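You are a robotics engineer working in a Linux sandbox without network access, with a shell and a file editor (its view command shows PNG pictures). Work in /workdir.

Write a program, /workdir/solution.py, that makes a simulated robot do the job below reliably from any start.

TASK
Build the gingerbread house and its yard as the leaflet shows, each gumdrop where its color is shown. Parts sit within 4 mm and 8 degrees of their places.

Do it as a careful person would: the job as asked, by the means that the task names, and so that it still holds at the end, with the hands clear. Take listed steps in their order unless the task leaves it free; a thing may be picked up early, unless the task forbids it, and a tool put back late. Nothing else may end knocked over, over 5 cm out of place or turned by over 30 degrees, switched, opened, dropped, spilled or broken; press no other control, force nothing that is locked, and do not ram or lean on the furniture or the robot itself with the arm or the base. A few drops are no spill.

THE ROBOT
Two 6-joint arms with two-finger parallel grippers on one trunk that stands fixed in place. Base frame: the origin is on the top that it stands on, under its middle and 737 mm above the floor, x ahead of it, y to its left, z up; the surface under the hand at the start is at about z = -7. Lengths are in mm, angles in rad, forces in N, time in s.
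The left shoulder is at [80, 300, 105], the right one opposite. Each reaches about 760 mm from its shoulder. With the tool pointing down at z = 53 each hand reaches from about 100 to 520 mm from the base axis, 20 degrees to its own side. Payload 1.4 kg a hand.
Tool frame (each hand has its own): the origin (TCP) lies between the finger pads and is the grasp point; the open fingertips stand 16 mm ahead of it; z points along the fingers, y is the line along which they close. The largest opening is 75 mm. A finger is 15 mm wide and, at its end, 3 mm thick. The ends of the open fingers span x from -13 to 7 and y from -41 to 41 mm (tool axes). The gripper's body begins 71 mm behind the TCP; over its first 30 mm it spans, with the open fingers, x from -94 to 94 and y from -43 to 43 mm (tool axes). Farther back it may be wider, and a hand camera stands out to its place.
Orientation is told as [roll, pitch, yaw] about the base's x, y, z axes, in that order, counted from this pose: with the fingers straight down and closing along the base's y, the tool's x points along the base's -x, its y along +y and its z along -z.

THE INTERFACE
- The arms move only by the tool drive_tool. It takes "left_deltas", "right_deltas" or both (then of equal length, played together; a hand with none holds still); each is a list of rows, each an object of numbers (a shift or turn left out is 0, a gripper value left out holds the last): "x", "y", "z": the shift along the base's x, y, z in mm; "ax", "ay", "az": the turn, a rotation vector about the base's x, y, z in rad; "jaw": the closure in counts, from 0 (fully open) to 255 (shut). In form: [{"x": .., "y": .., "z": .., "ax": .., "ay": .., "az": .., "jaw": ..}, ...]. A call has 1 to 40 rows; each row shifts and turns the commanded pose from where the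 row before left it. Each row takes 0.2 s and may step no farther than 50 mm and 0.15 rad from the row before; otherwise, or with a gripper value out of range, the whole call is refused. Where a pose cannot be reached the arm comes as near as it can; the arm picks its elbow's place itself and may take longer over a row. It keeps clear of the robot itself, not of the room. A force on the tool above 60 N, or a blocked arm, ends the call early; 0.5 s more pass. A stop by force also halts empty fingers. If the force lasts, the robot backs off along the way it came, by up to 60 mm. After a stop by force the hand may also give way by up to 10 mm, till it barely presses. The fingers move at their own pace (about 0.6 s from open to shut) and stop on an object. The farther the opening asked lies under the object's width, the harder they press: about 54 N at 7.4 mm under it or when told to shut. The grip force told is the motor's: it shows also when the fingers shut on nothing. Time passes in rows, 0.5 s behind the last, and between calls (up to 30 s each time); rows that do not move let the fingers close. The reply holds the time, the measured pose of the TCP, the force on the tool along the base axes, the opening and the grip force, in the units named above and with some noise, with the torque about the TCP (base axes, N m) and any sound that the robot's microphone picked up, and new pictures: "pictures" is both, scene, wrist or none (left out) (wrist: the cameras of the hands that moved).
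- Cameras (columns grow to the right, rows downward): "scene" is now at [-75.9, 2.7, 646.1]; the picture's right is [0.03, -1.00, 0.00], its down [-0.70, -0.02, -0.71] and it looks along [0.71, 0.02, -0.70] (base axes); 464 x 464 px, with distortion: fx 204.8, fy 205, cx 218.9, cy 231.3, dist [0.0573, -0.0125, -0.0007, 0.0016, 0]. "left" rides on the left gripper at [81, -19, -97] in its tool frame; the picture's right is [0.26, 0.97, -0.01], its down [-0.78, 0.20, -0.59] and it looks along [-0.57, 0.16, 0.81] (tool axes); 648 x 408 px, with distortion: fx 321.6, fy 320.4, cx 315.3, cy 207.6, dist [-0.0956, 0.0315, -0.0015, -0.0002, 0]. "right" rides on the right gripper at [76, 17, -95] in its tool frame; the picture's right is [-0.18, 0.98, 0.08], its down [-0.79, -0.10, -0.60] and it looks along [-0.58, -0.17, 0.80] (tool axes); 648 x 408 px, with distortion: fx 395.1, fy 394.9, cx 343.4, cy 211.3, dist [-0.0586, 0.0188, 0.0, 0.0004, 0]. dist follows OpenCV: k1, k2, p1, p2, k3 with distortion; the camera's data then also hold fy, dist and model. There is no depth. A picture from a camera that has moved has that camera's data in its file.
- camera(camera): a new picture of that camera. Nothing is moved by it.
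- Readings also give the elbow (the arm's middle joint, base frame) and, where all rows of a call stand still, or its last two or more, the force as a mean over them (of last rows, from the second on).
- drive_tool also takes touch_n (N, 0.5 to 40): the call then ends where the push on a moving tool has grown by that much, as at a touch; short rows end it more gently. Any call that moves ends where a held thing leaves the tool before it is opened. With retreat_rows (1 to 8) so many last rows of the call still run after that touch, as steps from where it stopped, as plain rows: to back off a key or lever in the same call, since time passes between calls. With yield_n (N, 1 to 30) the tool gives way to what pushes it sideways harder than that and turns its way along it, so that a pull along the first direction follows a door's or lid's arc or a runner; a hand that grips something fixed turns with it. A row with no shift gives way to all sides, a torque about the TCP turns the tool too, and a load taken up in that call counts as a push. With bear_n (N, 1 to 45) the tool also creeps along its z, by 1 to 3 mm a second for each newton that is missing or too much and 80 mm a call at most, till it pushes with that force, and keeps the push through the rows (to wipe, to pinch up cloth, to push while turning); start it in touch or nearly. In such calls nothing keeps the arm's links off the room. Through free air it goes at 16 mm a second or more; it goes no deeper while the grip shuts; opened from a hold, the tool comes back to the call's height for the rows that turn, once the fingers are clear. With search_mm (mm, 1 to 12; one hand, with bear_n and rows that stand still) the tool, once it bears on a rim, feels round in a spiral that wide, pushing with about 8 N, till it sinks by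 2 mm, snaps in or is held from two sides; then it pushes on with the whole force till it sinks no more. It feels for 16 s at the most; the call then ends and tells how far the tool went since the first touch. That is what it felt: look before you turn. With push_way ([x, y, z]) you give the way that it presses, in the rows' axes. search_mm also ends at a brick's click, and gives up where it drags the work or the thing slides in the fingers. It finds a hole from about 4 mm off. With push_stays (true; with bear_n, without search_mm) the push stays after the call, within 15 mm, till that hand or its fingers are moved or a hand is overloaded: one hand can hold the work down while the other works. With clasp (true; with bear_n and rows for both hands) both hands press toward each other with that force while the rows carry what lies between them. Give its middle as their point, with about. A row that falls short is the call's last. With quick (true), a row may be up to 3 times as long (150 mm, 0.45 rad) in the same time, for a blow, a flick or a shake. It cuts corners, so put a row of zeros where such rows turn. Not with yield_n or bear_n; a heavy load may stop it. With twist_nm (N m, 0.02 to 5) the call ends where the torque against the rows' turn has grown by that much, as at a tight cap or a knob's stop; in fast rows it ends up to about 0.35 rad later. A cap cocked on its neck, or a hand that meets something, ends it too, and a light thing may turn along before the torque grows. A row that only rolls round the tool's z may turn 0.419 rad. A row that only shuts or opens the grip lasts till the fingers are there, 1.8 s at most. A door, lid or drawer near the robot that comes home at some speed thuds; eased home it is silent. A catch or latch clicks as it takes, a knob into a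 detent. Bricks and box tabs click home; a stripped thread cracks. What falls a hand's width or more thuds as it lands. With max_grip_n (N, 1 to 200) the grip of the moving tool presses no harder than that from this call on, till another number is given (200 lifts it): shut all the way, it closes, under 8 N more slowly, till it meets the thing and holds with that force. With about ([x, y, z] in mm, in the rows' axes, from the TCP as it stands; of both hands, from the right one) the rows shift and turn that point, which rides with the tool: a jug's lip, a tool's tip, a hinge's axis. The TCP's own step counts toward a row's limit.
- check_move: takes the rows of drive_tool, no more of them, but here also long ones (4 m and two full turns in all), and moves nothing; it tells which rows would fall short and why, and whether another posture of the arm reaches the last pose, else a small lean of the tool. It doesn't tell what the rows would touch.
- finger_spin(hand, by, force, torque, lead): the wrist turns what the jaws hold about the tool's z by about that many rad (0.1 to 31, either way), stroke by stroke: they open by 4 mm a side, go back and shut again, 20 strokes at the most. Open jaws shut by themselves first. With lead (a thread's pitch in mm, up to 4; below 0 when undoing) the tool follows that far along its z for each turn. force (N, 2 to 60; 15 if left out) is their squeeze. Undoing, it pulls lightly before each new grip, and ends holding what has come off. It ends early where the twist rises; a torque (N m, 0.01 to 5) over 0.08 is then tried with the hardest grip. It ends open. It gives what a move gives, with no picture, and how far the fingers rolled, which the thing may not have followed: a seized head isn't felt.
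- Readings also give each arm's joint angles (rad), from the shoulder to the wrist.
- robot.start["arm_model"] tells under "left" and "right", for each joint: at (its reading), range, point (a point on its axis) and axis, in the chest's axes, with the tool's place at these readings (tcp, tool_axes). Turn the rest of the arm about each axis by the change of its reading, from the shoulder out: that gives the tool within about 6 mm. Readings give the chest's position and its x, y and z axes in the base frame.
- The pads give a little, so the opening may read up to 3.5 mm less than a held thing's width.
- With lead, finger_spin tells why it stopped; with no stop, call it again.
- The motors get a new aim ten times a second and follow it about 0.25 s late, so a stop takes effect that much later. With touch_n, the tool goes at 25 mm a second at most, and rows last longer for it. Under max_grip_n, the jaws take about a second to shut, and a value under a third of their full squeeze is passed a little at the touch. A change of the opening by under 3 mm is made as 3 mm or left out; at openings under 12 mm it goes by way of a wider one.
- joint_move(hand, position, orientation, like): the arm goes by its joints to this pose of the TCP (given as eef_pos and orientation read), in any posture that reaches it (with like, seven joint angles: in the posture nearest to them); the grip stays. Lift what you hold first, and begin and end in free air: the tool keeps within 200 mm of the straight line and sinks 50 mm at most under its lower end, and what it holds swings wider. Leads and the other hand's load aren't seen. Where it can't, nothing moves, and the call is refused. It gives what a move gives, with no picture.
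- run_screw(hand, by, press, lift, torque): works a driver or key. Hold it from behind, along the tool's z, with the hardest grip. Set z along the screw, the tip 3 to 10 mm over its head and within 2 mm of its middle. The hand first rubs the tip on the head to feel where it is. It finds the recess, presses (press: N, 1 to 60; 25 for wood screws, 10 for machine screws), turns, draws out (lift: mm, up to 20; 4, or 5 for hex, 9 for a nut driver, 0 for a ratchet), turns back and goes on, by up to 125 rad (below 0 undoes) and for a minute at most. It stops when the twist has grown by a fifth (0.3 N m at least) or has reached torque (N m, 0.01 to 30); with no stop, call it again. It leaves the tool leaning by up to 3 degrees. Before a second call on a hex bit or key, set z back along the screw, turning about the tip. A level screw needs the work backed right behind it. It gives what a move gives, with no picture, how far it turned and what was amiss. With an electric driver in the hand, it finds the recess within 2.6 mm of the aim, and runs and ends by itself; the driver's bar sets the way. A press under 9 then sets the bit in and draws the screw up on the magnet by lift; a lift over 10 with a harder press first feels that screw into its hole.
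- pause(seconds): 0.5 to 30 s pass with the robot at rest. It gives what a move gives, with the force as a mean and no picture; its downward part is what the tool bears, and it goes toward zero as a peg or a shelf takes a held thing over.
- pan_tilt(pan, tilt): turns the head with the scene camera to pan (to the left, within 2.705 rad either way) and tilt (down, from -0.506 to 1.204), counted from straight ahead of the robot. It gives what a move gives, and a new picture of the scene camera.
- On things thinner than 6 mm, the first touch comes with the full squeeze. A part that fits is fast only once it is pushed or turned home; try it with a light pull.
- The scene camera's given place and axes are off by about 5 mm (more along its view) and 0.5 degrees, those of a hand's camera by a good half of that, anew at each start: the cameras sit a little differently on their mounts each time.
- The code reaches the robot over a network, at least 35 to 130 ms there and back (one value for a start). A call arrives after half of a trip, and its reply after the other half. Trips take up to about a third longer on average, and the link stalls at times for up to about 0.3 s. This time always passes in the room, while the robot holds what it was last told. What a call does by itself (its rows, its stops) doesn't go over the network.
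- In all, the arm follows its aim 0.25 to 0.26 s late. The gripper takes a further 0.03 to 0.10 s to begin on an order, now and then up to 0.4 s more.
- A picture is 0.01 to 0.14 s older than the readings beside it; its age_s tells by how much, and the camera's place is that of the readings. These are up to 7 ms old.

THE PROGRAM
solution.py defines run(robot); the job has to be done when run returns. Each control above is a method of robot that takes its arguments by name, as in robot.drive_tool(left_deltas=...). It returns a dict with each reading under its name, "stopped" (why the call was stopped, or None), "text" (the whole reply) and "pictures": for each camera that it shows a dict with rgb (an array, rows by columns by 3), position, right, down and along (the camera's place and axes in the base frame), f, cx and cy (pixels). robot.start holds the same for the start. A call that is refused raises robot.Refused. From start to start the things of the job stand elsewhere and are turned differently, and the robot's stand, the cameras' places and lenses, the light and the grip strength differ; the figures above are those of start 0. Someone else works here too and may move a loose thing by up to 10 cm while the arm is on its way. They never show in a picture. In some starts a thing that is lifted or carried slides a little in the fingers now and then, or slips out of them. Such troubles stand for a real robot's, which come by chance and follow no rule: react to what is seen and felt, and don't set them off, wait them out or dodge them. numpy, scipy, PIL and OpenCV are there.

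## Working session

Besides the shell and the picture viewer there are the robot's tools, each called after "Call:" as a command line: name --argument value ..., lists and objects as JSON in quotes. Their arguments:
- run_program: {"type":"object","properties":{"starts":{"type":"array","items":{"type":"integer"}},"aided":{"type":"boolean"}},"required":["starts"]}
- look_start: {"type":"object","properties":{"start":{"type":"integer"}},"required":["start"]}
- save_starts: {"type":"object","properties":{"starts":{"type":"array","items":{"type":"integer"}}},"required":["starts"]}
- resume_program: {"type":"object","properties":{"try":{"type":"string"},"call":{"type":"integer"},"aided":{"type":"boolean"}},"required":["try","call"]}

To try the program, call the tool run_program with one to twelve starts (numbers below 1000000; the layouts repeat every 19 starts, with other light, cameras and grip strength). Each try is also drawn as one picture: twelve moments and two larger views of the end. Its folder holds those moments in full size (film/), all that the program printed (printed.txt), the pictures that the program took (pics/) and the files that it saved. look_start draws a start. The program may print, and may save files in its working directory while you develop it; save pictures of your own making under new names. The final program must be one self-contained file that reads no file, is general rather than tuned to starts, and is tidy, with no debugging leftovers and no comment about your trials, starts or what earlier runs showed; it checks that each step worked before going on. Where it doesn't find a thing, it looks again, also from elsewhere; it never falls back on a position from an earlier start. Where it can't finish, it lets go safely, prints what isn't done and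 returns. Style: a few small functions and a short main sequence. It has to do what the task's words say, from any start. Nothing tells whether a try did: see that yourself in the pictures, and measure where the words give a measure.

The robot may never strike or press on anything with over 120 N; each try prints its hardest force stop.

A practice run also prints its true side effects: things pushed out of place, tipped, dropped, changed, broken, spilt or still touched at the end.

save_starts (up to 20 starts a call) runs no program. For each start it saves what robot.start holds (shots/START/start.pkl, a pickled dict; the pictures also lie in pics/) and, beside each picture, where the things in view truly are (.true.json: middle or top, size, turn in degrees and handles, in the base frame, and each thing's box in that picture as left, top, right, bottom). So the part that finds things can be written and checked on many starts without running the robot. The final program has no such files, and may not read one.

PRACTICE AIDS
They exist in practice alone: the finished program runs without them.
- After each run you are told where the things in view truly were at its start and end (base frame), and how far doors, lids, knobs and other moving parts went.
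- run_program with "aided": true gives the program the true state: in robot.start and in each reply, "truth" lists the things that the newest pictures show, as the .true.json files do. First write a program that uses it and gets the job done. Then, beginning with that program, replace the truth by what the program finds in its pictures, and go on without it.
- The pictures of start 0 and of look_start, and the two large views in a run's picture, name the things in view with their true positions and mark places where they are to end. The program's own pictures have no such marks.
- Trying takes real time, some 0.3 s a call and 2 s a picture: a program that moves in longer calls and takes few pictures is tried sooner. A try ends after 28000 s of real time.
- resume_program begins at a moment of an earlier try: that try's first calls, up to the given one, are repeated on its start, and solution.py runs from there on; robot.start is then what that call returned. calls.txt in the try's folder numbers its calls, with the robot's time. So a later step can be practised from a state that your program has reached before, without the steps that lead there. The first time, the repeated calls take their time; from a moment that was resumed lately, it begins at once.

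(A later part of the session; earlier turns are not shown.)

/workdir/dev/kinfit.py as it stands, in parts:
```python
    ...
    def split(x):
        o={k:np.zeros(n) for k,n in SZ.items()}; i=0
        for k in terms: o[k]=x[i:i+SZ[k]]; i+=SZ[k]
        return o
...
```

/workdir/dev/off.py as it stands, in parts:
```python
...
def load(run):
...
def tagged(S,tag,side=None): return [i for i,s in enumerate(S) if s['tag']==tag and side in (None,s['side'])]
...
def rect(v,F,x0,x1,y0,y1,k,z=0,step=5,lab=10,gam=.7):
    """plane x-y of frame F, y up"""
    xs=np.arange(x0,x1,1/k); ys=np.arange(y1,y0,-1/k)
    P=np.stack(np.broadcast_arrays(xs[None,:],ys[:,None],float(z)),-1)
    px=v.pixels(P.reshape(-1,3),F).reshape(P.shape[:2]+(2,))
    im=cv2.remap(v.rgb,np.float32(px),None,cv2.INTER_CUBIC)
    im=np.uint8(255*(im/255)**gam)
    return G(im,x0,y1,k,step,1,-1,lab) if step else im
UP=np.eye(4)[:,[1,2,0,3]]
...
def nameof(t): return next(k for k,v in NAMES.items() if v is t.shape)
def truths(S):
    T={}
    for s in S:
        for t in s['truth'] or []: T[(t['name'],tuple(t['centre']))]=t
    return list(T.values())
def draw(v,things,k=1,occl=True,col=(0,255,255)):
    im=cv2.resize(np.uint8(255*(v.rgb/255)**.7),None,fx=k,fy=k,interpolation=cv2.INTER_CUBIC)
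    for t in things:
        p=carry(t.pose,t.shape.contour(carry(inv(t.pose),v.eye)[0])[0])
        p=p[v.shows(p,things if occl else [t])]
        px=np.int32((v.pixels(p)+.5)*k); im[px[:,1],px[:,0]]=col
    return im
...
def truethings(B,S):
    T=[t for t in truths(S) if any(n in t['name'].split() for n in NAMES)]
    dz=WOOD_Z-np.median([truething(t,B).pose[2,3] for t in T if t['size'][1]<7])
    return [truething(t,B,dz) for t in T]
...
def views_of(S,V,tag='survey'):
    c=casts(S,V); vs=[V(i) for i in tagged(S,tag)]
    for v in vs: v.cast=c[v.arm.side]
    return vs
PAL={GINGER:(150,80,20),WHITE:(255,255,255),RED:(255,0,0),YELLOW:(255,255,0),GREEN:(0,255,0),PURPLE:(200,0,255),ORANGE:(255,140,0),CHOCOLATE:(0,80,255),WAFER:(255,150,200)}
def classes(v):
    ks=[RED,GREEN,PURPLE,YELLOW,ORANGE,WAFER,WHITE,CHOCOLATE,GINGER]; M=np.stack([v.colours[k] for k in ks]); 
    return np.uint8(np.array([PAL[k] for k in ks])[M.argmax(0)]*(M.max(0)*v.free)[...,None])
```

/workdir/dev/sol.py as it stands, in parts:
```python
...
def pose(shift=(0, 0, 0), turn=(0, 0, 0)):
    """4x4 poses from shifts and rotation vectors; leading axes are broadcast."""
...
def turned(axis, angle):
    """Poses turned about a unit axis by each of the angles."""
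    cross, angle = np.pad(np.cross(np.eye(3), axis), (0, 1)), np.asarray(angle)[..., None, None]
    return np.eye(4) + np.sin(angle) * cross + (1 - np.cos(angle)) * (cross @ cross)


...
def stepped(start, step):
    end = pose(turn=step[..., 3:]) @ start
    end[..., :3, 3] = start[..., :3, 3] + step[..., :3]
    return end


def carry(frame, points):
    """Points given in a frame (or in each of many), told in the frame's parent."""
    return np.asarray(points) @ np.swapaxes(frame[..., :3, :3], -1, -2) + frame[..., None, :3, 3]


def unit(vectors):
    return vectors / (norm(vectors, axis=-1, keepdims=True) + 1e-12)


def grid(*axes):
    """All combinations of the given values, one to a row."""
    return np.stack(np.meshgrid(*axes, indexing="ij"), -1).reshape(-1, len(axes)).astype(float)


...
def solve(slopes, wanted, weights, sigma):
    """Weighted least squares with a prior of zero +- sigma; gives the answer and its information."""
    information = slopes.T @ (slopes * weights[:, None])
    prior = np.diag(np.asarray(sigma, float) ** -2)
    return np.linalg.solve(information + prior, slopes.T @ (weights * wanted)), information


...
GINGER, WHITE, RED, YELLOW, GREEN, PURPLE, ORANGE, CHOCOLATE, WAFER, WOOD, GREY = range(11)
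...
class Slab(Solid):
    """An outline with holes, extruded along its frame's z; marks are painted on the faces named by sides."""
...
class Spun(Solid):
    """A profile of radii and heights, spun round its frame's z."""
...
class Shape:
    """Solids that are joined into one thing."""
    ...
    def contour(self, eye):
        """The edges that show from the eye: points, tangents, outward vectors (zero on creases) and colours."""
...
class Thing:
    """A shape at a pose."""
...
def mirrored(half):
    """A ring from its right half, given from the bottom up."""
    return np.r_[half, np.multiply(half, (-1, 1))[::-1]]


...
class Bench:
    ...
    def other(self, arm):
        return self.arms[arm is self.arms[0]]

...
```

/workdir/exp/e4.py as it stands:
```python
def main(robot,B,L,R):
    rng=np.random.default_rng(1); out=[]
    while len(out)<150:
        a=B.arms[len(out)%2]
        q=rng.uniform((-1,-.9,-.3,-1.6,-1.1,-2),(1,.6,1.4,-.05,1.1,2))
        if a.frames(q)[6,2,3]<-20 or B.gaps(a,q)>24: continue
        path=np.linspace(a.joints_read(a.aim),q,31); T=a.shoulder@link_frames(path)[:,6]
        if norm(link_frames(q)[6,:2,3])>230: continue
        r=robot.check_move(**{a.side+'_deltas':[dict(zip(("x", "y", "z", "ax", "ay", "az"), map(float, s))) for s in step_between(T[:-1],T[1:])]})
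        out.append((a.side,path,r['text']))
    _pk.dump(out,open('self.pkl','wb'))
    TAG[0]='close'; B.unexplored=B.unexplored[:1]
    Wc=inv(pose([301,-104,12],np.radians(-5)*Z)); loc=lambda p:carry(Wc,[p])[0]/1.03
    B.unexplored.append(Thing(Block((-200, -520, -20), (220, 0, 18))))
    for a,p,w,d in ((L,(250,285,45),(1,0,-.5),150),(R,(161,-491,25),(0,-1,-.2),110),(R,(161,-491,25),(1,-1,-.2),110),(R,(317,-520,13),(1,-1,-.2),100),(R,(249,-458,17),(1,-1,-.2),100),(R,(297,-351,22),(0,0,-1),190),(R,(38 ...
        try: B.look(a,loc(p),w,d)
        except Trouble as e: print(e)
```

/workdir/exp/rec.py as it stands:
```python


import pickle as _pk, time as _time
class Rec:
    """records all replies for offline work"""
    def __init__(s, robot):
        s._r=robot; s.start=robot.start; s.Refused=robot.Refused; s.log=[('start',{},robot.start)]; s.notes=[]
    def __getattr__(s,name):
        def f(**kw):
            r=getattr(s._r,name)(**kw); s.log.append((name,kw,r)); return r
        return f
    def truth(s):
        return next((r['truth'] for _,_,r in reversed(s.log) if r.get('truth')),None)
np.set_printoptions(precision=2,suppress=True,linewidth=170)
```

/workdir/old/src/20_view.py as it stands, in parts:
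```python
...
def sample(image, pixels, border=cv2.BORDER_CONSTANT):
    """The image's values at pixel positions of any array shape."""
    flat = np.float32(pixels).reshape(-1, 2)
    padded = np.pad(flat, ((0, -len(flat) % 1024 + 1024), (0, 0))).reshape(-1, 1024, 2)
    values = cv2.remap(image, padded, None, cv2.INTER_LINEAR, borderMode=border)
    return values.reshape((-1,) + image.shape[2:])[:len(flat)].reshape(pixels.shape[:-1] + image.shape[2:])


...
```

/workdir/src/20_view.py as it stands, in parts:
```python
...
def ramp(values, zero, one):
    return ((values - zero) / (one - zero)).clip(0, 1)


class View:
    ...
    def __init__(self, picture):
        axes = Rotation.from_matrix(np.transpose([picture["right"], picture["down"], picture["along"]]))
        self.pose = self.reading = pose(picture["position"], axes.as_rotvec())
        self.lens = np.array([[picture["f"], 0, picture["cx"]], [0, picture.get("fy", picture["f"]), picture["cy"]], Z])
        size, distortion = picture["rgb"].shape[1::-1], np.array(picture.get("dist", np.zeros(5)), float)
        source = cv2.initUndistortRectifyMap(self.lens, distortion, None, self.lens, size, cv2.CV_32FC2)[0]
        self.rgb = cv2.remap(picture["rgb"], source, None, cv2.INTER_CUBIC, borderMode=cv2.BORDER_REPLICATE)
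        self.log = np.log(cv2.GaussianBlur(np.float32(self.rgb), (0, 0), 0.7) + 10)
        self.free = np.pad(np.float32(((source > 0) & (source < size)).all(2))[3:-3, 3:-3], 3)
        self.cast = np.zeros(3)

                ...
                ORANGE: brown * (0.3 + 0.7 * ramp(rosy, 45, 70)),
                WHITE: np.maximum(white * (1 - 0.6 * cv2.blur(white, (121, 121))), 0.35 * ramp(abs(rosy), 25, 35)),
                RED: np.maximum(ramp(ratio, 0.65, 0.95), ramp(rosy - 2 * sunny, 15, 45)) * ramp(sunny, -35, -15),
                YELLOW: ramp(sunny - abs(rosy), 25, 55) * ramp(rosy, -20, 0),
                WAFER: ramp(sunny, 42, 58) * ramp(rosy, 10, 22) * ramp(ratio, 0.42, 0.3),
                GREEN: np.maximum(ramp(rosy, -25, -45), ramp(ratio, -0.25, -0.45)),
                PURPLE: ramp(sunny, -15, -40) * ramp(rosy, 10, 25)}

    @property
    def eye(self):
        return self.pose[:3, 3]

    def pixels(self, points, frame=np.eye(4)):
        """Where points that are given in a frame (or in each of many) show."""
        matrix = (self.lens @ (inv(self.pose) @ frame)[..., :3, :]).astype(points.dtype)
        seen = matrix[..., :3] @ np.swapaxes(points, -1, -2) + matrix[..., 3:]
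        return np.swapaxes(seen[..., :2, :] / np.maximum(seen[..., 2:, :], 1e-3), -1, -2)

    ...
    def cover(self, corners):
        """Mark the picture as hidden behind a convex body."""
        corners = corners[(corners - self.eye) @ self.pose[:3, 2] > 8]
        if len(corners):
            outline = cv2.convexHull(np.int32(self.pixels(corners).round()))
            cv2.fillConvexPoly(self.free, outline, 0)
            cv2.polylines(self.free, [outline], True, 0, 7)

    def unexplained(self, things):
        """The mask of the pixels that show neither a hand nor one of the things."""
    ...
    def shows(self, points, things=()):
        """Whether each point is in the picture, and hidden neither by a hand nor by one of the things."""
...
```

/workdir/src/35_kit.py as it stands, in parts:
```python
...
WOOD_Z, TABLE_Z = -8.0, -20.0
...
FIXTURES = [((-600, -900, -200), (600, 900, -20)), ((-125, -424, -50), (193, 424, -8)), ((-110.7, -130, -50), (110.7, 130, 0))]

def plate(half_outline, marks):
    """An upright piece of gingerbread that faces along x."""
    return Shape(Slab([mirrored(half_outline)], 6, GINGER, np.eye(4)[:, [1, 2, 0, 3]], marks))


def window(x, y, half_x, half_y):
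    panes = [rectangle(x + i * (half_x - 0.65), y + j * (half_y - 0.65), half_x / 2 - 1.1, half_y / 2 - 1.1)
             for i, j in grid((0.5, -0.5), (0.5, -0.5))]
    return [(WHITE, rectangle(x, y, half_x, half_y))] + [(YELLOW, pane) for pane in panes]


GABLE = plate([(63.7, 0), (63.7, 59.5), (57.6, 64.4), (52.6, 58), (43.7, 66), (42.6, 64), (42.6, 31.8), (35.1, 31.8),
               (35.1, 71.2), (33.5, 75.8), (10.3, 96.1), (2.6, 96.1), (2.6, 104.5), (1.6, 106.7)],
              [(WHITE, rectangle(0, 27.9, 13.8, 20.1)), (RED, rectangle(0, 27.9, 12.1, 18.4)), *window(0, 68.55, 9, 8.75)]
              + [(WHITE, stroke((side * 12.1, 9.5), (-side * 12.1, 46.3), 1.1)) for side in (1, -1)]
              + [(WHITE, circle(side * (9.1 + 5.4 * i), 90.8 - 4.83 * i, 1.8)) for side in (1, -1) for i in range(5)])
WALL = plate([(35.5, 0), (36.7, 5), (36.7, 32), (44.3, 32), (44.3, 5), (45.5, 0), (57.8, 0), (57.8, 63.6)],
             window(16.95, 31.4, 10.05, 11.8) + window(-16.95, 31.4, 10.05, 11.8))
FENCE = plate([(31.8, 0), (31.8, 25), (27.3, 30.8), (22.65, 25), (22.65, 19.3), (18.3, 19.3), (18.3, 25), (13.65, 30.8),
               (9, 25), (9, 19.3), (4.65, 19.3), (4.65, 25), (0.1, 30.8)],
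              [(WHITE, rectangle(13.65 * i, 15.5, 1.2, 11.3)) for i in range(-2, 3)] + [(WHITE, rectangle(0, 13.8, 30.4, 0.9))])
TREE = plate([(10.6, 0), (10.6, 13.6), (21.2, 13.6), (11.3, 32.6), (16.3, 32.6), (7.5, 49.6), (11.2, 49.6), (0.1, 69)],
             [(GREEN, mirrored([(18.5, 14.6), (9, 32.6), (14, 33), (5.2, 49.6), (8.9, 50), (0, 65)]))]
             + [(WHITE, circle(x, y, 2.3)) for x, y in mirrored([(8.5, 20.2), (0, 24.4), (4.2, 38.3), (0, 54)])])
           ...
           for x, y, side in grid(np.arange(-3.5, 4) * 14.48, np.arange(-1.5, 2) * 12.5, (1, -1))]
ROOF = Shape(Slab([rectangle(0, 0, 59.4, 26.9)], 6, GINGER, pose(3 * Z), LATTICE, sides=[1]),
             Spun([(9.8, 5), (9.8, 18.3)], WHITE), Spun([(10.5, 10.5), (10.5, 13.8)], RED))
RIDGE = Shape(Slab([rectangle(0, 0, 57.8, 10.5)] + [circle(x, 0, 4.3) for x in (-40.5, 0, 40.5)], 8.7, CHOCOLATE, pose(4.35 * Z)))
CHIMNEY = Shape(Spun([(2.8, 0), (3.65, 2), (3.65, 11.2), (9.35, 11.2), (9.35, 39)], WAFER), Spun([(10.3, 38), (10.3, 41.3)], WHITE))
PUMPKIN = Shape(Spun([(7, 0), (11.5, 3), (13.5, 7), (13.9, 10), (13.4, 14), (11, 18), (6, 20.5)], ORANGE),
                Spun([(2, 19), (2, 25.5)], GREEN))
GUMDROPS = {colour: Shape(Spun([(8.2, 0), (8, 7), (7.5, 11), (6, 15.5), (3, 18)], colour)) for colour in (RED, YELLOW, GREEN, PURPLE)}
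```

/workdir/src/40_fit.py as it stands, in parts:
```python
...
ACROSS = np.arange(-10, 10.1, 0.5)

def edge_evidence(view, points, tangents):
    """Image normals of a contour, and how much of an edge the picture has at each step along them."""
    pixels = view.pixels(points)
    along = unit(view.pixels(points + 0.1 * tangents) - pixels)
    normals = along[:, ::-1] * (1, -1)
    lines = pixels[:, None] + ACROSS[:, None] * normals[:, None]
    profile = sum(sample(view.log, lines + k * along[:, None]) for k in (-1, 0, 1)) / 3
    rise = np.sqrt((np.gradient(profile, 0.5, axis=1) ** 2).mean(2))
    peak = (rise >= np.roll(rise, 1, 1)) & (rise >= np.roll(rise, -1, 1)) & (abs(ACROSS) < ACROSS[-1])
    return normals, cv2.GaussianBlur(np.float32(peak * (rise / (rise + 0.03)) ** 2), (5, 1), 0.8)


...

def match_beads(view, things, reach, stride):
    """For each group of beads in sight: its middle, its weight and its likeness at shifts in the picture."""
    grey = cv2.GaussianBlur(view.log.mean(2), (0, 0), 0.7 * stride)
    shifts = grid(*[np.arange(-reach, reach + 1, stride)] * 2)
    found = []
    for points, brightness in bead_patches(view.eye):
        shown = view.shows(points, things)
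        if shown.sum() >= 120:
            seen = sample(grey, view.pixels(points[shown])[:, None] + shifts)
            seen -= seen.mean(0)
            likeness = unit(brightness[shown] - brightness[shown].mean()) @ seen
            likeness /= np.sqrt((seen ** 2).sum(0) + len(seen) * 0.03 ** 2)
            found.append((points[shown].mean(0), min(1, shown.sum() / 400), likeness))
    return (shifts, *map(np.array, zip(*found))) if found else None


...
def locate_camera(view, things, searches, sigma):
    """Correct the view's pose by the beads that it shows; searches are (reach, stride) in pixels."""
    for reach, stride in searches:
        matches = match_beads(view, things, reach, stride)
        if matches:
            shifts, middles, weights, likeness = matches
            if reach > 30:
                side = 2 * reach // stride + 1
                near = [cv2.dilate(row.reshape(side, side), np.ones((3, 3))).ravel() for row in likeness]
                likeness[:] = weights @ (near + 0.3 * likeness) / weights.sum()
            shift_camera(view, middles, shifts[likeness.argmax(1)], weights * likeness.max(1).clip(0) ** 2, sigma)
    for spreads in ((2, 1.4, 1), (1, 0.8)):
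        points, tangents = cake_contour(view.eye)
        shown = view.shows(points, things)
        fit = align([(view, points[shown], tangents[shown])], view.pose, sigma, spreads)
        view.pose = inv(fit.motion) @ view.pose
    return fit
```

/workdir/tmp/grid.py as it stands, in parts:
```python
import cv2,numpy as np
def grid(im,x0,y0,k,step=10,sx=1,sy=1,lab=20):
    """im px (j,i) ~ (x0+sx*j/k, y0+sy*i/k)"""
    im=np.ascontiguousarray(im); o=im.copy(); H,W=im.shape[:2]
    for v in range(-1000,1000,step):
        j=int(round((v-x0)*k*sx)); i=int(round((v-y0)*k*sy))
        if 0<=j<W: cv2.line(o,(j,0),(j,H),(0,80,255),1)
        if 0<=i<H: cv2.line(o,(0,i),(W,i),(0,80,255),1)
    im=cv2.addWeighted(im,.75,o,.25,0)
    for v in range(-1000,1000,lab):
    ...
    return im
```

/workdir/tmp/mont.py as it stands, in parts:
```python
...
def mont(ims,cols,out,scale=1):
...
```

```bash
cd /workdir && python3 - <<'E'
p='src/20_view.py'; s=open(p).read()
a=s.index('        self.cast = np.zeros(3)'); b=s.index('    @property\n    def eye')
s=s[:a]+'''        self.cast, self.wood_hue = np.zeros(3), 0.55

    @cached_property
    def colours(self):
        """For each colour of the kit, how well each pixel matches it, from 0 to 1."""
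        unclipped = ramp(np.float32(self.rgb[..., :1]), 255, 215)
        red, green, blue = cv2.split(np.exp(self.log - np.float32(self.cast) * unclipped))
        rosy, sunny, ratio = red - green, green - blue, np.log(red / green)
        brown = ramp(rosy - self.wood_hue * sunny, 3, 8) * ramp(rosy, 10, 18) * ramp(ratio, 1, 0.8) * ramp(sunny, 4, 14)
        white = ramp(sunny, 32, 18) * ramp(rosy, -14, -6) * ramp(rosy, 35, 15) * ramp(green, 90, 130)
        return {GINGER: brown,
                CHOCOLATE: brown * (0.5 + 0.5 * ramp(rosy + sunny, 120, 90)),
                ORANGE: brown * (0.3 + 0.7 * ramp(rosy, 45, 70)),
                WHITE: np.maximum(white * (1 - 0.6 * cv2.blur(white, (121, 121))), 0.4 * brown),
                RED: np.maximum(ramp(ratio, 0.65, 0.95), ramp(rosy - 2 * sunny, 15, 45)) * ramp(sunny, -35, -15),
                YELLOW: ramp(sunny - abs(rosy), 35, 65) * ramp(rosy, -15, 0),
                WAFER: ramp(sunny, 42, 58) * ramp(rosy, 10, 22) * (1 - brown),
                GREEN: np.maximum(ramp(rosy, -40, -60), ramp(ratio, -0.25, -0.45)),
                PURPLE: ramp(sunny, -15, -40) * ramp(rosy, 10, 25)}

'''+s[b:]
open(p,'w').write(s)

p='src/35_kit.py'; s=open(p).read()
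s=s.replace("(YELLOW, pane)","(WAFER, pane)")
s=s.replace('''def plate(half_outline, marks):
    """An upright piece of gingerbread that faces along x."""
    return Shape(Slab([mirrored(half_outline)], 6, GINGER, np.eye(4)[:, [1, 2, 0, 3]], marks))
''','''class Kind(Shape):
    """The shape of a part, with the stances in which it rests on a level top."""

    def __init__(self, name, tilts, *solids):
        super().__init__(*solids)
        self.name = name
        turns = turned(Y, np.radians(tilts)) @ pose(-self.middle)
        self.stances = pose(-carry(turns, self.edges[:, :3]).min(1) * Z) @ turns


def plate(name, half_outline, marks):
    """An upright piece of gingerbread that faces along x."""
    return Kind(name, (0, 90), Slab([mirrored(half_outline)], 6, GINGER, np.eye(4)[:, [1, 2, 0, 3]], marks))
''')
for n in ('GABLE','WALL','FENCE','TREE'): s=s.replace(f'{n} = plate(',f'{n} = plate("{n.lower()}", ')
s=s.replace('ROOF = Shape(','ROOF = Kind("roof", [0], ').replace('RIDGE = Shape(','RIDGE = Kind("ridge", [0], ').replace('CHIMNEY = Shape(','CHIMNEY = Kind("chimney", (0, 88, 180), ').replace('PUMPKIN = Shape(','PUMPKIN = Kind("pumpkin", [0], ')
s=s.replace('''GUMDROPS = {colour: Shape(Spun([(8.2, 0), (8, 7), (7.5, 11), (6, 15.5), (3, 18)], colour)) for colour in (RED, YELLOW, GREEN, PURPLE)}''','''GUMDROPS = {colour: Kind(name + " gumdrop", (0, 92), Spun([(8.2, 0), (8, 7), (7.5, 11), (6, 15.5), (3, 18)], colour))
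            for colour, name in {RED: "red", YELLOW: "yellow", GREEN: "green", PURPLE: "purple"}.items()}''')
open(p,'w').write(s)

p='src/40_fit.py'; s=open(p).read()
a=s.index('def edge_evidence'); b=s.index('def match_beads')
s=s[:a]+'''def edge_evidence(view, points, tangents, outward=None, colours=None):
    """How much of an edge the picture has at each step along a contour's normals.

    Where the outward direction is known, an edge counts more if it has the right colour inside."""
    pixels = view.pixels(points)
    along = unit(view.pixels(points + 0.1 * tangents) - pixels)
    normals = along[:, ::-1] * (1, -1)
    if outward is not None:
        normals[((view.pixels(points + 0.1 * outward) - pixels) * normals).sum(1) < 0] *= -1
    lines = pixels[:, None] + ACROSS[:, None] * normals[:, None]
    change = np.gradient(sum(sample(view.log, lines + k * along[:, None]) for k in (-1, 0, 1)) / 3, 0.5, axis=1)
    rise = np.sqrt((change ** 2).mean(2))
    peak = (rise >= np.roll(rise, 1, 1)) & (rise >= np.roll(rise, -1, 1)) & (abs(ACROSS) < ACROSS[-1])
    evidence = peak * (rise / (rise + 0.03)) ** 2
    for colour in set(colours[outward.any(1)]) if outward is not None else ():
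        rows = outward.any(1) & (colours == colour)
        inside = sample(view.colours[colour], lines[rows] - 2 * normals[rows, None])
        evidence[rows] *= np.maximum(change[rows].sum(2) < 0, 0.3 * inside) if colour == WHITE else 0.4 + 0.6 * inside
    return view, points, normals, (2 * evidence + np.roll(evidence, 1, 1) + np.roll(evidence, -1, 1)) / 4


def align(edges, pivot, sigma, spreads):
    """The small motion that lays contours on the pictures' edges, given the evidence for each."""
    slopes = np.vstack([np.einsum("nai,na->ni", view.slopes(points, pivot), normals) for view, points, normals, _ in edges])
    evidence, step = np.vstack([edge[3] for edge in edges]), np.zeros(6)
    for spread in np.repeat(spreads, 4):
        pull = evidence * np.exp(-0.5 * ((ACROSS - (slopes @ step)[:, None]) / spread) ** 2) / spread + 1e-12
        step, information = solve(slopes, pull @ ACROSS / pull.sum(1), pull.sum(1) / 15, sigma)
    return SimpleNamespace(motion=pivot @ pose(step[:3], step[3:]) @ inv(pivot), information=information,
                           count=len(pull), quality=pull.sum() / (len(pull) + 10))


'''+s[b:]
s=s.replace("align([(view, points[shown], tangents[shown])], view.pose","align([edge_evidence(view, points[shown], tangents[shown])], view.pose")
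open(p,'w').write(s)
E
cat > src/45_find.py <<'E'
# ---------------------------------------------------------------- finding parts

RESTING, LOOSE = (3, 3, 1, 0.01, 0.01, 0.1), (3, 3, 3, 0.1, 0.1, 0.1)


def ground(points):
    """The height of the top that lies under each point."""
    heights = np.full(points.shape[:-1], TABLE_Z)
    for low, high in FIXTURES[1:3]:
        heights[((points > low) & (points < high))[..., :2].all(-1)] = high[2]
    return heights


def outline_evidence(view, thing, others):
    points, tangents, outward, colours = thing.shape.contour(carry(inv(thing.pose), view.eye)[0])
    points, turn = carry(thing.pose, points), thing.pose[:3, :3].T
    shown = view.shows(points, [thing, *others])
    return edge_evidence(view, points[shown], tangents[shown] @ turn, outward[shown] @ turn, colours[shown])


def fit_edges(shape, frame, views, others, sigma, rounds=((3, 2, 1.4), (1.4, 1, 0.8))):
    """The thing of this shape, near this pose, whose edges lie best on the pictures."""
    thing = Thing(shape, frame)
    for spreads in rounds:
        thing.fit = align([outline_evidence(view, thing, others) for view in views], pose(thing.middle), sigma, spreads)
        thing.pose = thing.fit.motion @ thing.pose
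    return thing


class Search:
    """A search for one shape by its colours, in those parts of the views that other things don't explain."""

    def __init__(self, shape, views, others):
        self.shape, self.views, self.others, self.rng = shape, views, others, np.random.default_rng(0)
        colours, self.layers = np.unique(shape.skin[:, 7], return_inverse=True)
        masks = [view.unexplained(others) for view in views]
        self.clues = [np.vstack([(view.colours[colour] - 0.4) * mask for colour in colours]) for view, mask in zip(views, masks)]

    def clues_at(self, index, pixels, layers):
        height = len(self.views[index].free)
        return sample(self.clues[index], np.stack([pixels[..., 0], pixels[..., 1].clip(0, height - 1) + height * layers], -1))

    def rate(self, frames, count):
        """For each pose: the area that speaks for it less the area against it, and the area that is seen."""
        skin, areas = np.float32(self.shape.skin[:count]), np.zeros((2, len(frames)))
        middles = carry(frames, self.shape.middle)[:, 0]
        for index, view in enumerate(self.views):
            ways = unit(view.eye - middles)
            near = (ways @ view.pose[:3, 2] < -0.55) & (norm(view.eye - middles, axis=1) < 520)
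            weights = (np.einsum("ni,nij->nj", ways[near], frames[near, :3, :3]) @ skin[:, 3:6].T).clip(0) * skin[:, 6]
            clues = self.clues_at(index, view.pixels(skin[:, :3], frames[near]), self.layers[:count])
            areas[:, near] += (weights * clues).sum(1), (weights * (clues != 0)).sum(1)
        return areas * len(self.shape.skin) / len(skin)

    def guesses(self, low, high, loose, count=2500):
        """Poses that put the shape where its colours show within a box."""
        spots = self.rng.uniform(low, high, (int(np.prod(np.subtract(high, low)) / 250) + 2000, 3)).astype(np.float32)
        spots = spots[(spots[:, 2] > ground(spots)) & (loose | (spots[:, 2] < ground(spots) + self.shape.high[2] + 10))]
        anchors = self.rng.integers(len(self.layers), size=len(spots))
        votes = sum(self.clues_at(i, view.pixels(spots), self.layers[anchors]) for i, view in enumerate(self.views))
        votes = np.float64(votes).clip(1e-4, 2) ** 2
        chosen = self.rng.choice(len(spots), count, p=votes / votes.sum())
        frames = turned(Z, self.rng.uniform(0, 2 * np.pi, count)) @ self.rng.choice(self.shape.stances, count)
        frames = pose(turn=self.rng.normal(0, 1, (count, 3)) * self.rng.choice((0.2, 1.5), (count, 1)) * loose) @ frames
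        shifts = spots[chosen] - carry(frames, self.shape.skin[anchors[chosen], None, :3])[:, 0]
        if not loose:
            shifts[:, 2] = ground(shifts) + self.rng.choice((0, 8.5), count)
        return pose(shifts) @ frames

    def climb(self, frames, freedom):
        """The poses, bettered by ever smaller random steps about the shape's middle."""
        centre, rows = pose(self.shape.middle), np.arange(len(frames))
        for size in np.geomspace(8, 0.7, 16):
            steps = self.rng.normal(0, size, (len(frames), 16, 6)) * (self.rng.random((len(frames), 16, 6)) < 0.6) * freedom
            steps[:, 0], steps[..., 3:] = 0, steps[..., 3:] / norm(self.shape.high - self.shape.middle)
            steps[:, 0] = 0
            tried = stepped(frames[:, None] @ centre, steps) @ inv(centre)
            frames = tried[rows, self.rate(tried.reshape(-1, 4, 4), int(60 + 150 / size))[0].reshape(len(rows), -1).argmax(1)]
        return frames

    def best(self, frames, count, points):
        """So many of the best poses that differ from each other."""
        frames = frames[np.argsort(-self.rate(frames, points)[0])]
        marks, chosen = np.c_[carry(frames, self.shape.middle)[:, 0], 12 * frames[:, :3, 2]], []
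        while len(frames) and len(chosen) < count:
            chosen.append(frames[0])
            apart = norm(marks - marks[0], axis=1) > 8
            frames, marks = frames[apart], marks[apart]
        return np.array(chosen)

    def judge(self, frame, sigma):
        """The thing that is fitted from this pose on, with a measure of how well it fits."""
        middle = carry(frame, self.shape.middle)
        views = sorted(self.views, key=lambda view: norm(view.eye - middle)
                       / (0.1 + view.shows(carry(frame, self.shape.skin[:40, :3]), self.others).mean()))
        thing = fit_edges(self.shape, frame, views[:4], self.others, sigma)
        (balance,), (seen,) = self.rate(thing.pose[None], 600)
        thing.match = balance / (0.6 * seen + 0.03 * self.shape.skin[:, 6].sum())
        thing.merit = thing.fit.quality + 0.5 * thing.match
        return thing

    def within(self, low, high, loose=False):
        """The thing that fits best within a box: in one of its stances or, if loose, in any pose."""
        frames = self.climb(self.best(self.guesses(low, high, loose), 30, 60), (1, 1, 0.4, loose, loose, 1))
        return max((self.judge(frame, LOOSE if loose else RESTING) for frame in self.best(frames, 4, 400)), key=lambda thing: thing.merit)


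E
./mk.sh exp/rec.py exp/common.py exp/e4.py
python3 - <<'E'
p='/workdir/dev/off.py'; s=open(p).read()
s=s.replace('''    for v in vs: v.cast=c[v.arm.side]
''','''    H={}
    for side in c:
        o=[]
        for i in tagged(S,'cake',side):
            v=V(i); p=grid(np.arange(-115,180,8),np.arange(-410,411,8),[-8]); p=p[(abs(p[:,1])>140)|(p[:,0]>125)]; p=p[v.shows(p)]
            k=np.exp(sample(v.log,v.pixels(p))-c[side]); o+=list((k[:,0]-k[:,1])/(k[:,1]-k[:,2]))
        H[side]=np.median(o)-.02
    for v in vs: v.cast=c[v.arm.side]; v.wood_hue=float(H[v.arm.side])
''')
s+='''
def tilt(t): return np.degrees(np.arccos(np.clip(t.pose[2,2],-1,1)))
'''
open(p,'w').write(s)
E
cat > tmp/t6.py <<'E'
import sys,time; sys.path.insert(0,'dev')
from off import *
for run in sys.argv[1:]:
    B,S,V=load(run); vs=views_of(S,V); T=truethings(B,S); found=[]; out=[]; t0=time.time()
    for sh in [GABLE]*2+[ROOF]*2+[WALL]*2+[TREE]*2+[FENCE]*2+[RIDGE,PUMPKIN,*GUMDROPS.values(),CHIMNEY]:
        t=Search(sh,vs,found).within((-230,-540,-20),(240,500,60)); found.append(t)
        tt=min([x for x in T if x.shape is sh],key=lambda x:norm(x.middle-t.middle),default=t)
        d=norm(tt.middle-t.middle); bad=d>14 or abs(tilt(t)-tilt(tt))>10
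        out.append(f"{'**' if bad else ''}{nameof(t)} d{d:.0f} q{t.fit.quality:.2f} m{t.match:.2f}"+(f" t{tilt(t):.0f}/{tilt(tt):.0f}" if tilt(t)>3 or tilt(tt)>3 else ''))
    print(run,f'{time.time()-t0:.0f}s','; '.join(out))
E
export OMP_NUM_THREADS=1; python3 tmp/t6.py 013_start0 013_start22 013_start6 & python3 tmp/t6.py 013_start9 013_start36 013_start8; wait
```

```text
013_start9 8s gable d9 q0.60 m0.74; **gable d449 q0.25 m0.35 t90/0; roof d10 q0.53 m0.74; roof d9 q0.53 m0.69; wall d10 q0.47 m0.57; **wall d190 q0.26 m0.49; **tree d573 q0.23 m0.24; **tree d581 q0.21 m0.43; fence d10 q0.63 m0.39; **fence d600 q0.20 m0.62; ridge d9 q0.61 m0.72; pumpkin d10 q0.41 m0.57; red d10 q0.52 m0.73; yellow d8 q0.54 m0.72; green d10 q0.61 m0.85 t92/92; purple d9 q0.56 m0.65; chimney d9 q0.57 m0.67
013_start36 9s gable d8 q0.56 m0.78; gable d8 q0.58 m0.76; roof d7 q0.59 m0.70; roof d7 q0.52 m0.71; wall d8 q0.52 m0.60; wall d7 q0.49 m0.46; tree d8 q0.47 m0.24; **tree d719 q0.23 m0.09; **fence d579 q0.16 m0.71; fence d8 q0.57 m0.17; ridge d7 q0.50 m0.45; pumpkin d8 q0.54 m0.60; red d7 q0.51 m0.66; yellow d12 q0.55 m0.75; green d6 q0.49 m0.57; purple d6 q0.58 m0.67; chimney d7 q0.47 m0.53
013_start8 8s gable d12 q0.53 m0.76; gable d13 q0.53 m0.63; **roof d15 q0.62 m0.73; **roof d15 q0.61 m0.72; wall d13 q0.51 m0.61; wall d13 q0.47 m0.51; tree d11 q0.50 m0.29; **tree d798 q0.24 m0.36; fence d11 q0.56 m0.55; fence d12 q0.56 m0.27; **ridge d322 q0.08 m0.01; **pumpkin d17 q0.43 m0.49 t0/10; **red d16 q0.53 m0.63; **yellow d16 q0.78 m0.89; **green d16 q0.60 m0.68; **purple d16 q0.61 m0.64; **chimney d445 q0.12 m0.05
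013_start0 9s gable d5 q0.69 m0.85; gable d5 q0.60 m0.82; roof d6 q0.54 m0.70; roof d5 q0.55 m0.65; wall d5 q0.62 m0.73; wall d4 q0.61 m0.70; **tree d608 q0.27 m0.22; **tree d621 q0.25 m0.46; fence d5 q0.64 m0.50; fence d5 q0.67 m0.38; ridge d5 q0.46 m0.51; pumpkin d6 q0.42 m0.55; red d7 q0.62 m0.71; yellow d6 q0.55 m0.71 t92/92; green d6 q0.51 m0.63; purple d6 q0.56 m0.64; chimney d5 q0.48 m0.34
013_start22 8s gable d6 q0.47 m0.74; gable d7 q0.47 m0.65; roof d5 q0.67 m0.72; roof d6 q0.67 m0.71; wall d5 q0.50 m0.78; wall d6 q0.48 m0.65; **tree d555 q0.29 m0.23; **tree d573 q0.27 m0.28; fence d7 q0.52 m0.48; fence d7 q0.52 m0.50; ridge d6 q0.59 m0.59; pumpkin d6 q0.58 m0.70; red d5 q0.56 m0.62; yellow d7 q0.63 m0.84; green d5 q0.62 m0.80 t92/92; purple d7 q0.74 m0.75; **chimney d652 q0.09 m0.14
013_start6 9s gable d8 q0.53 m0.80; **gable d494 q0.23 m0.30 t90/0; roof d6 q0.68 m0.72; **roof d452 q0.23 m0.38; wall d7 q0.50 m0.74; wall d7 q0.48 m0.73; **tree d616 q0.41 m0.55; **tree d632 q0.37 m0.37; **fence d613 q0.19 m0.68; **fence d215 q0.21 m0.43; ridge d7 q0.59 m0.45; **pumpkin d7 q0.36 m0.29 t0/12; **red d7 q0.46 m0.47 t0/92; yellow d9 q0.53 m0.83; green d5 q0.63 m0.60; purple d7 q0.66 m0.50; chimney d5 q0.43 m0.41
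```

```bash
cd /workdir && cat >> dev/off.py <<'E'
def report(found,T):
    near=lambda t:min([x for x in T if x.shape is t.shape],key=lambda x:norm(x.middle-t.middle),default=t)
    A=np.array([t.middle for t in found]); D=np.array([near(t).middle-t.middle for t in found]); k=norm(D,axis=1)<25
    M=np.c_[np.ones(len(A)),A[:,1]]; D=D-M@np.linalg.lstsq(M[k],D[k],rcond=None)[0]; out=[]
    for t,d in zip(found,norm(D,axis=1)):
        tt=near(t); bad=d>4.5 or abs(tilt(t)-tilt(tt))>10
        out.append(f"{'**' if bad else ''}{nameof(t)} d{d:.0f} q{t.fit.quality:.2f} m{t.match:.2f}"+(f" t{tilt(t):.0f}/{tilt(tt):.0f}" if tilt(t)>3 or tilt(tt)>3 else ''))
    return out
E
cat > tmp/t6.py <<'E'
import sys,time; sys.path.insert(0,'dev')
from off import *
for run in sys.argv[1:]:
    B,S,V=load(run); vs=views_of(S,V); T=truethings(B,S); found=[]; rej=[]; t0=time.time()
    for v in vs: v.cover(carry(B.leaflet.pose,grid([0],(-215,250),(0,320))))
    todo=[GABLE]*2+[ROOF]*2+[WALL]*2+[RIDGE,PUMPKIN]+[TREE]*2+[FENCE]*2+[*GUMDROPS.values(),CHIMNEY]
    for it in range(3):
      for sh in list(todo):
        s=Search(sh,vs,found); s.rng=np.random.default_rng(it); t=s.within((-230,-560,-20),(240,500,60))
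        if t.fit.quality>.35 and t.merit>.6: found.append(t); todo.remove(sh)
        else: rej.append(f'{sh.name}@{t.middle.round()} q{t.fit.quality:.2f} m{t.match:.2f}')
    print(run,f'{time.time()-t0:.0f}s','; '.join(o for o in report(found,T) if o[0] in '*tfc'),'\n   MISSING',[s.name for s in todo],rej)
E
export OMP_NUM_THREADS=1; python3 tmp/t6.py 013_start0 013_start22 013_start6 & python3 tmp/t6.py 013_start9 013_start36 013_start8; wait
```

```text
013_start0 10s fence d1 q0.64 m0.50; fence d1 q0.66 m0.37; chimney d1 q0.49 m0.34; tree d1 q0.57 m0.23; tree d1 q0.54 m0.15 
   MISSING [] ['tree@[  4. 366.  27.] q0.53 m0.10', 'tree@[  4. 366.  27.] q0.53 m0.10']
013_start22 10s tree d2 q0.46 m0.38; tree d2 q0.53 m0.24; fence d1 q0.53 m0.48; fence d1 q0.51 m0.49 
   MISSING ['chimney'] ['chimney@[-105. -386.    9.] q0.46 m0.17', 'chimney@[-105. -385.   14.] q0.46 m0.16', 'chimney@[-105. -385.   15.] q0.42 m0.17']
013_start6 12s **tree d190 q0.36 m0.72; **red d599 q0.47 m0.75 t92/92; **yellow d4 q0.58 m0.72 t92/0; chimney d1 q0.44 m0.44; fence d2 q0.54 m0.30; fence d1 q0.46 m0.33 
   MISSING ['pumpkin', 'tree'] ['gable@[  -9. -214.   -7.] q0.26 m0.28', 'pumpkin@[-118. -437.   -4.] q0.39 m0.29', 'tree@[169. 278.  18.] q0.34 m0.45', 'fence@[168. 254.  -3.] q0.29 m0.52', 'fence@[168. 254.  -3.] q0.29 m0.52', 'pumpkin@[-118. -436.   -2.] q0.40 m0.28', 'tree@[-65. 366.  24.] q0.44 m0.16', 'pumpkin@[-118. -438.   -6.] q0.39 m0.30', 'tree@[-65. 366.  24.] q0.43 m0.16']
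013_start9 14s tree d1 q0.54 m0.32; chimney d1 q0.57 m0.66; tree d0 q0.54 m0.19; fence d1 q0.62 m0.38; fence d2 q0.59 m0.12 
   MISSING [] ['gable@[ -36. -232.   -4.] q0.26 m0.35', 'wall@[159. 238.  22.] q0.32 m0.48', 'tree@[158. 258.  32.] q0.32 m0.36', 'fence@[157. 263.  -5.] q0.31 m0.54', 'fence@[157. 263.  -5.] q0.31 m0.54', 'gable@[147. 224.  40.] q0.26 m0.53', 'tree@[141. 253.  40.] q0.38 m0.36', 'fence@[157. 262.  -5.] q0.30 m0.55', 'fence@[157. 262.  -5.] q0.30 m0.55']
013_start36 11s **purple d3 q0.52 m0.70 t92/0; chimney d3 q0.48 m0.51; tree d0 q0.51 m0.33; tree d0 q0.47 m0.29; fence d1 q0.57 m0.17; fence d1 q0.60 m0.09 
   MISSING [] ['gable@[ -25. -219.   -1.] q0.18 m0.10', 'tree@[154. 261.  37.] q0.28 m0.38', 'tree@[154. 261.  37.] q0.28 m0.38', 'fence@[164. 256.  -1.] q0.22 m0.52', 'fence@[164. 256.  -1.] q0.22 m0.52']
013_start8 13s fence d1 q0.56 m0.55; tree d1 q0.50 m0.30; fence d2 q0.56 m0.27; tree d1 q0.50 m0.41 
   MISSING ['ridge', 'chimney'] ['gable@[ -25. -241.    1.] q0.34 m0.27', 'ridge@[150. 227.   8.] q0.30 m0.50', 'tree@[141. 256.  41.] q0.32 m0.19', 'tree@[141. 256.  41.] q0.32 m0.19', 'fence@[146. 264.  19.] q0.27 m0.63', 'chimney@[ -39. -435.    5.] q0.48 m0.02', 'ridge@[156. 324.   5.] q0.29 m0.01', 'tree@[-112. -393.   34.] q0.07 m0.22', 'chimney@[-18.  14.  16.] q0.11 m0.02', 'ridge@[ 104. -199.    5.] q0.37 m0.02', 'chimney@[ -7. -15.  42.] q0.11 m0.05']
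```

```bash
cd /workdir && cat >> dev/off.py <<'E'
def crops(vs,p,n=4,r=45,k=2,things=()):
    out=[]
    for v in sorted([v for v in vs if v.shows(np.array([p],float))[0]],key=lambda v:norm(v.eye-p))[:n]:
        c=v.pixels(np.array([p],float))[0]
        out+=[cv2.getRectSubPix(draw(v,things,k),(2*r*k,2*r*k),tuple(map(float,c*k))),cv2.resize(cv2.getRectSubPix(classes(v),(2*r,2*r),tuple(map(float,c))),None,fx=k,fy=k)]
    return out+[np.zeros((2*r*k,2*r*k,3),np.uint8)]*(2*n-len(out))
E
cat > tmp/t4.py <<'E'
import sys,time; sys.path.insert(0,'dev')
from off import *
ims=[]
for st,ps in ((22,[(-105,-386,12)]),(8,[(-39,-435,5),(104,-215,5)]),(0,[(4,366,27)]),(6,[(-118,-437,-4),(-65,366,24)])):
    B,S,V=load(f'013_start{st}'); vs=views_of(S,V)
    for p in ps:
        ims+=crops(vs,p,r=40,k=3)
        for v in sorted([v for v in vs if v.shows(np.array([p],float))[0]],key=lambda v:norm(v.eye-p))[:4]:
            c=np.exp(sample(v.log,v.pixels(np.array([p],float)))[0]-v.cast); print(st,p,c.round(),(c[0]-c[1]).round(),(c[1]-c[2]).round(),round(v.wood_hue,2))
mont(ims,8,'tmp/a.png',.9)
E
OMP_NUM_THREADS=1 python3 tmp/t4.py
```

```text
22 (-105, -386, 12) [229. 235. 247.] -6.0 -12.0 0.48
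8 (-39, -435, 5) [221. 227. 233.] -6.0 -6.0 0.44
8 (-39, -435, 5) [228. 239. 246.] -11.0 -7.0 0.44
8 (104, -215, 5) [64. 45. 12.] 19.0 33.0 0.44
8 (104, -215, 5) [61. 44. 16.] 18.0 27.0 0.44
8 (104, -215, 5) [62. 45. 16.] 18.0 29.0 0.44
8 (104, -215, 5) [62. 45. 14.] 17.0 31.0 0.44
0 (4, 366, 27) [62. 56. 18.] 6.0 38.0 0.47
0 (4, 366, 27) [59. 86. 45.] -27.0 41.0 0.47
0 (4, 366, 27) [57. 49. 14.] 8.0 35.0 0.47
0 (4, 366, 27) [38. 76. 27.] -38.0 48.0 0.47
6 (-118, -437, -4) [188. 133.  88.] 55.0 45.0 0.62
6 (-118, -437, -4) [201. 149. 118.] 52.0 31.0 0.62
6 (-65, 366, 24) [53. 97. 32.] -44.0 65.0 0.83
6 (-65, 366, 24) [44. 85. 22.] -41.0 63.0 0.83
6 (-65, 366, 24) [48. 83. 27.] -35.0 56.0 0.83
```

View /workdir/tmp/a.png

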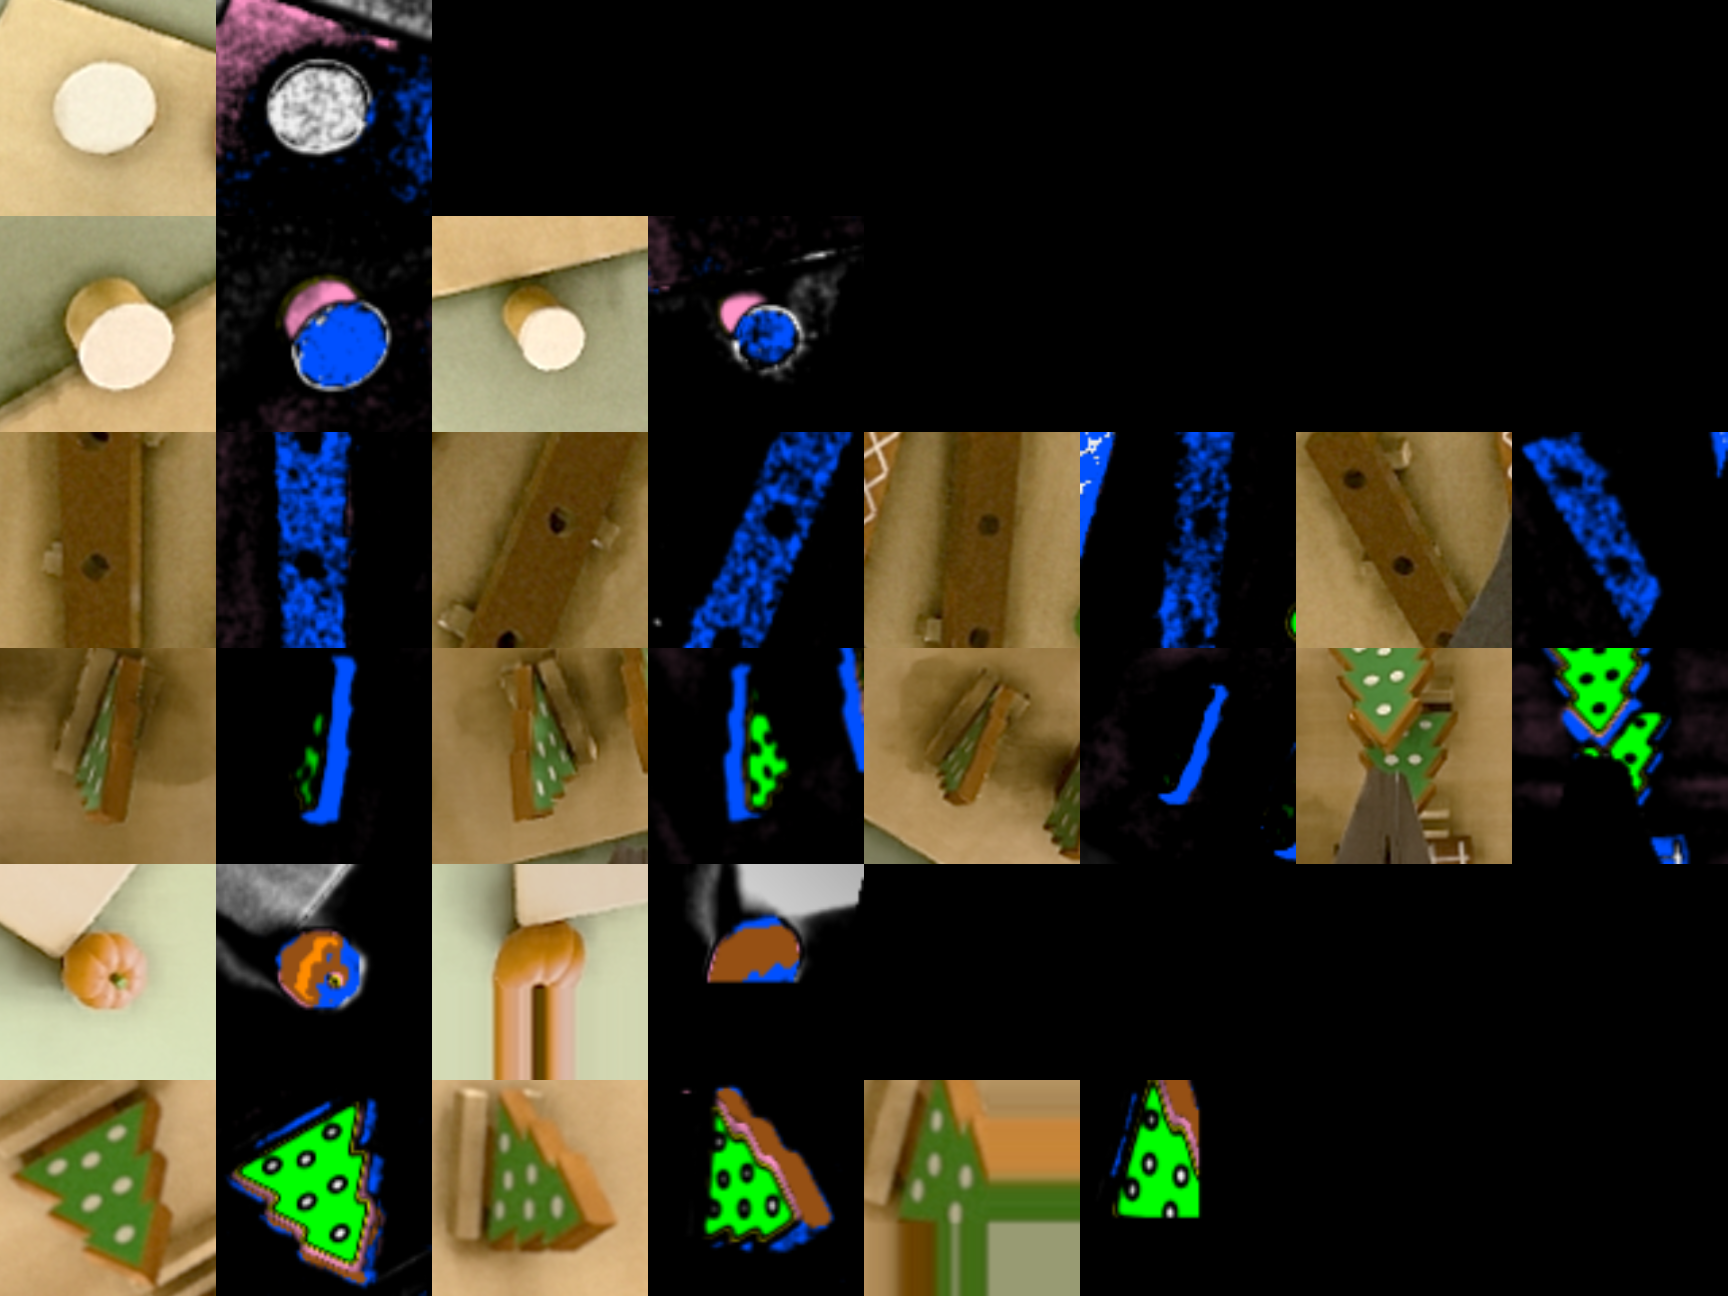

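```bash
cd /workdir && cat > tmp/t4.py <<'E'
import sys,time; sys.path.insert(0,'dev')
from off import *
ims=[]
F=pose((203,0,TABLE_Z),0.61*Y)@turned(Z,np.pi)@UP
for st in (0,22,6,9,36,8):
    B,S,V=load(f'013_start{st}'); vs=views_of(S,V,'leaflet')+[views_of(S,V)[9]]
    for v in vs: ims.append(rect(v,F,20,230,-5,115,2.3,step=20,lab=20))
    print(st,[(t['centre'],t['size'],t['yaw']) for t in truths(S) if 'leaflet' in t['name'] or 'cake' in t['name']],1/B.arms[0].per_mm)
mont(ims,4,'tmp/a.png',1)
E
OMP_NUM_THREADS=1 python3 tmp/t4.py
```

```text
0 [] 0.9600260392984568
22 [([301.0, -104.0, 12.0], [268.0, 228.0, 16.0], -95.0), ([616.0, -116.0, 122.0], [412.0, 189.0, 260.0], -95.0)] 1.031089424830405
6 [] 0.9974460736355435
9 [([354.0, 59.0, 15.0], [257.0, 219.0, 15.0], -96.0), ([658.0, 0.0, 122.0], [399.0, 183.0, 252.0], -99.0)] 0.9897306877160353
36 [] 0.9678011795151136
8 [([286.0, -1.0, 15.0], [263.0, 224.0, 16.0], -89.0), ([593.0, 27.0, 127.0], [416.0, 191.0, 263.0], -89.0)] 1.0117701377164967
```

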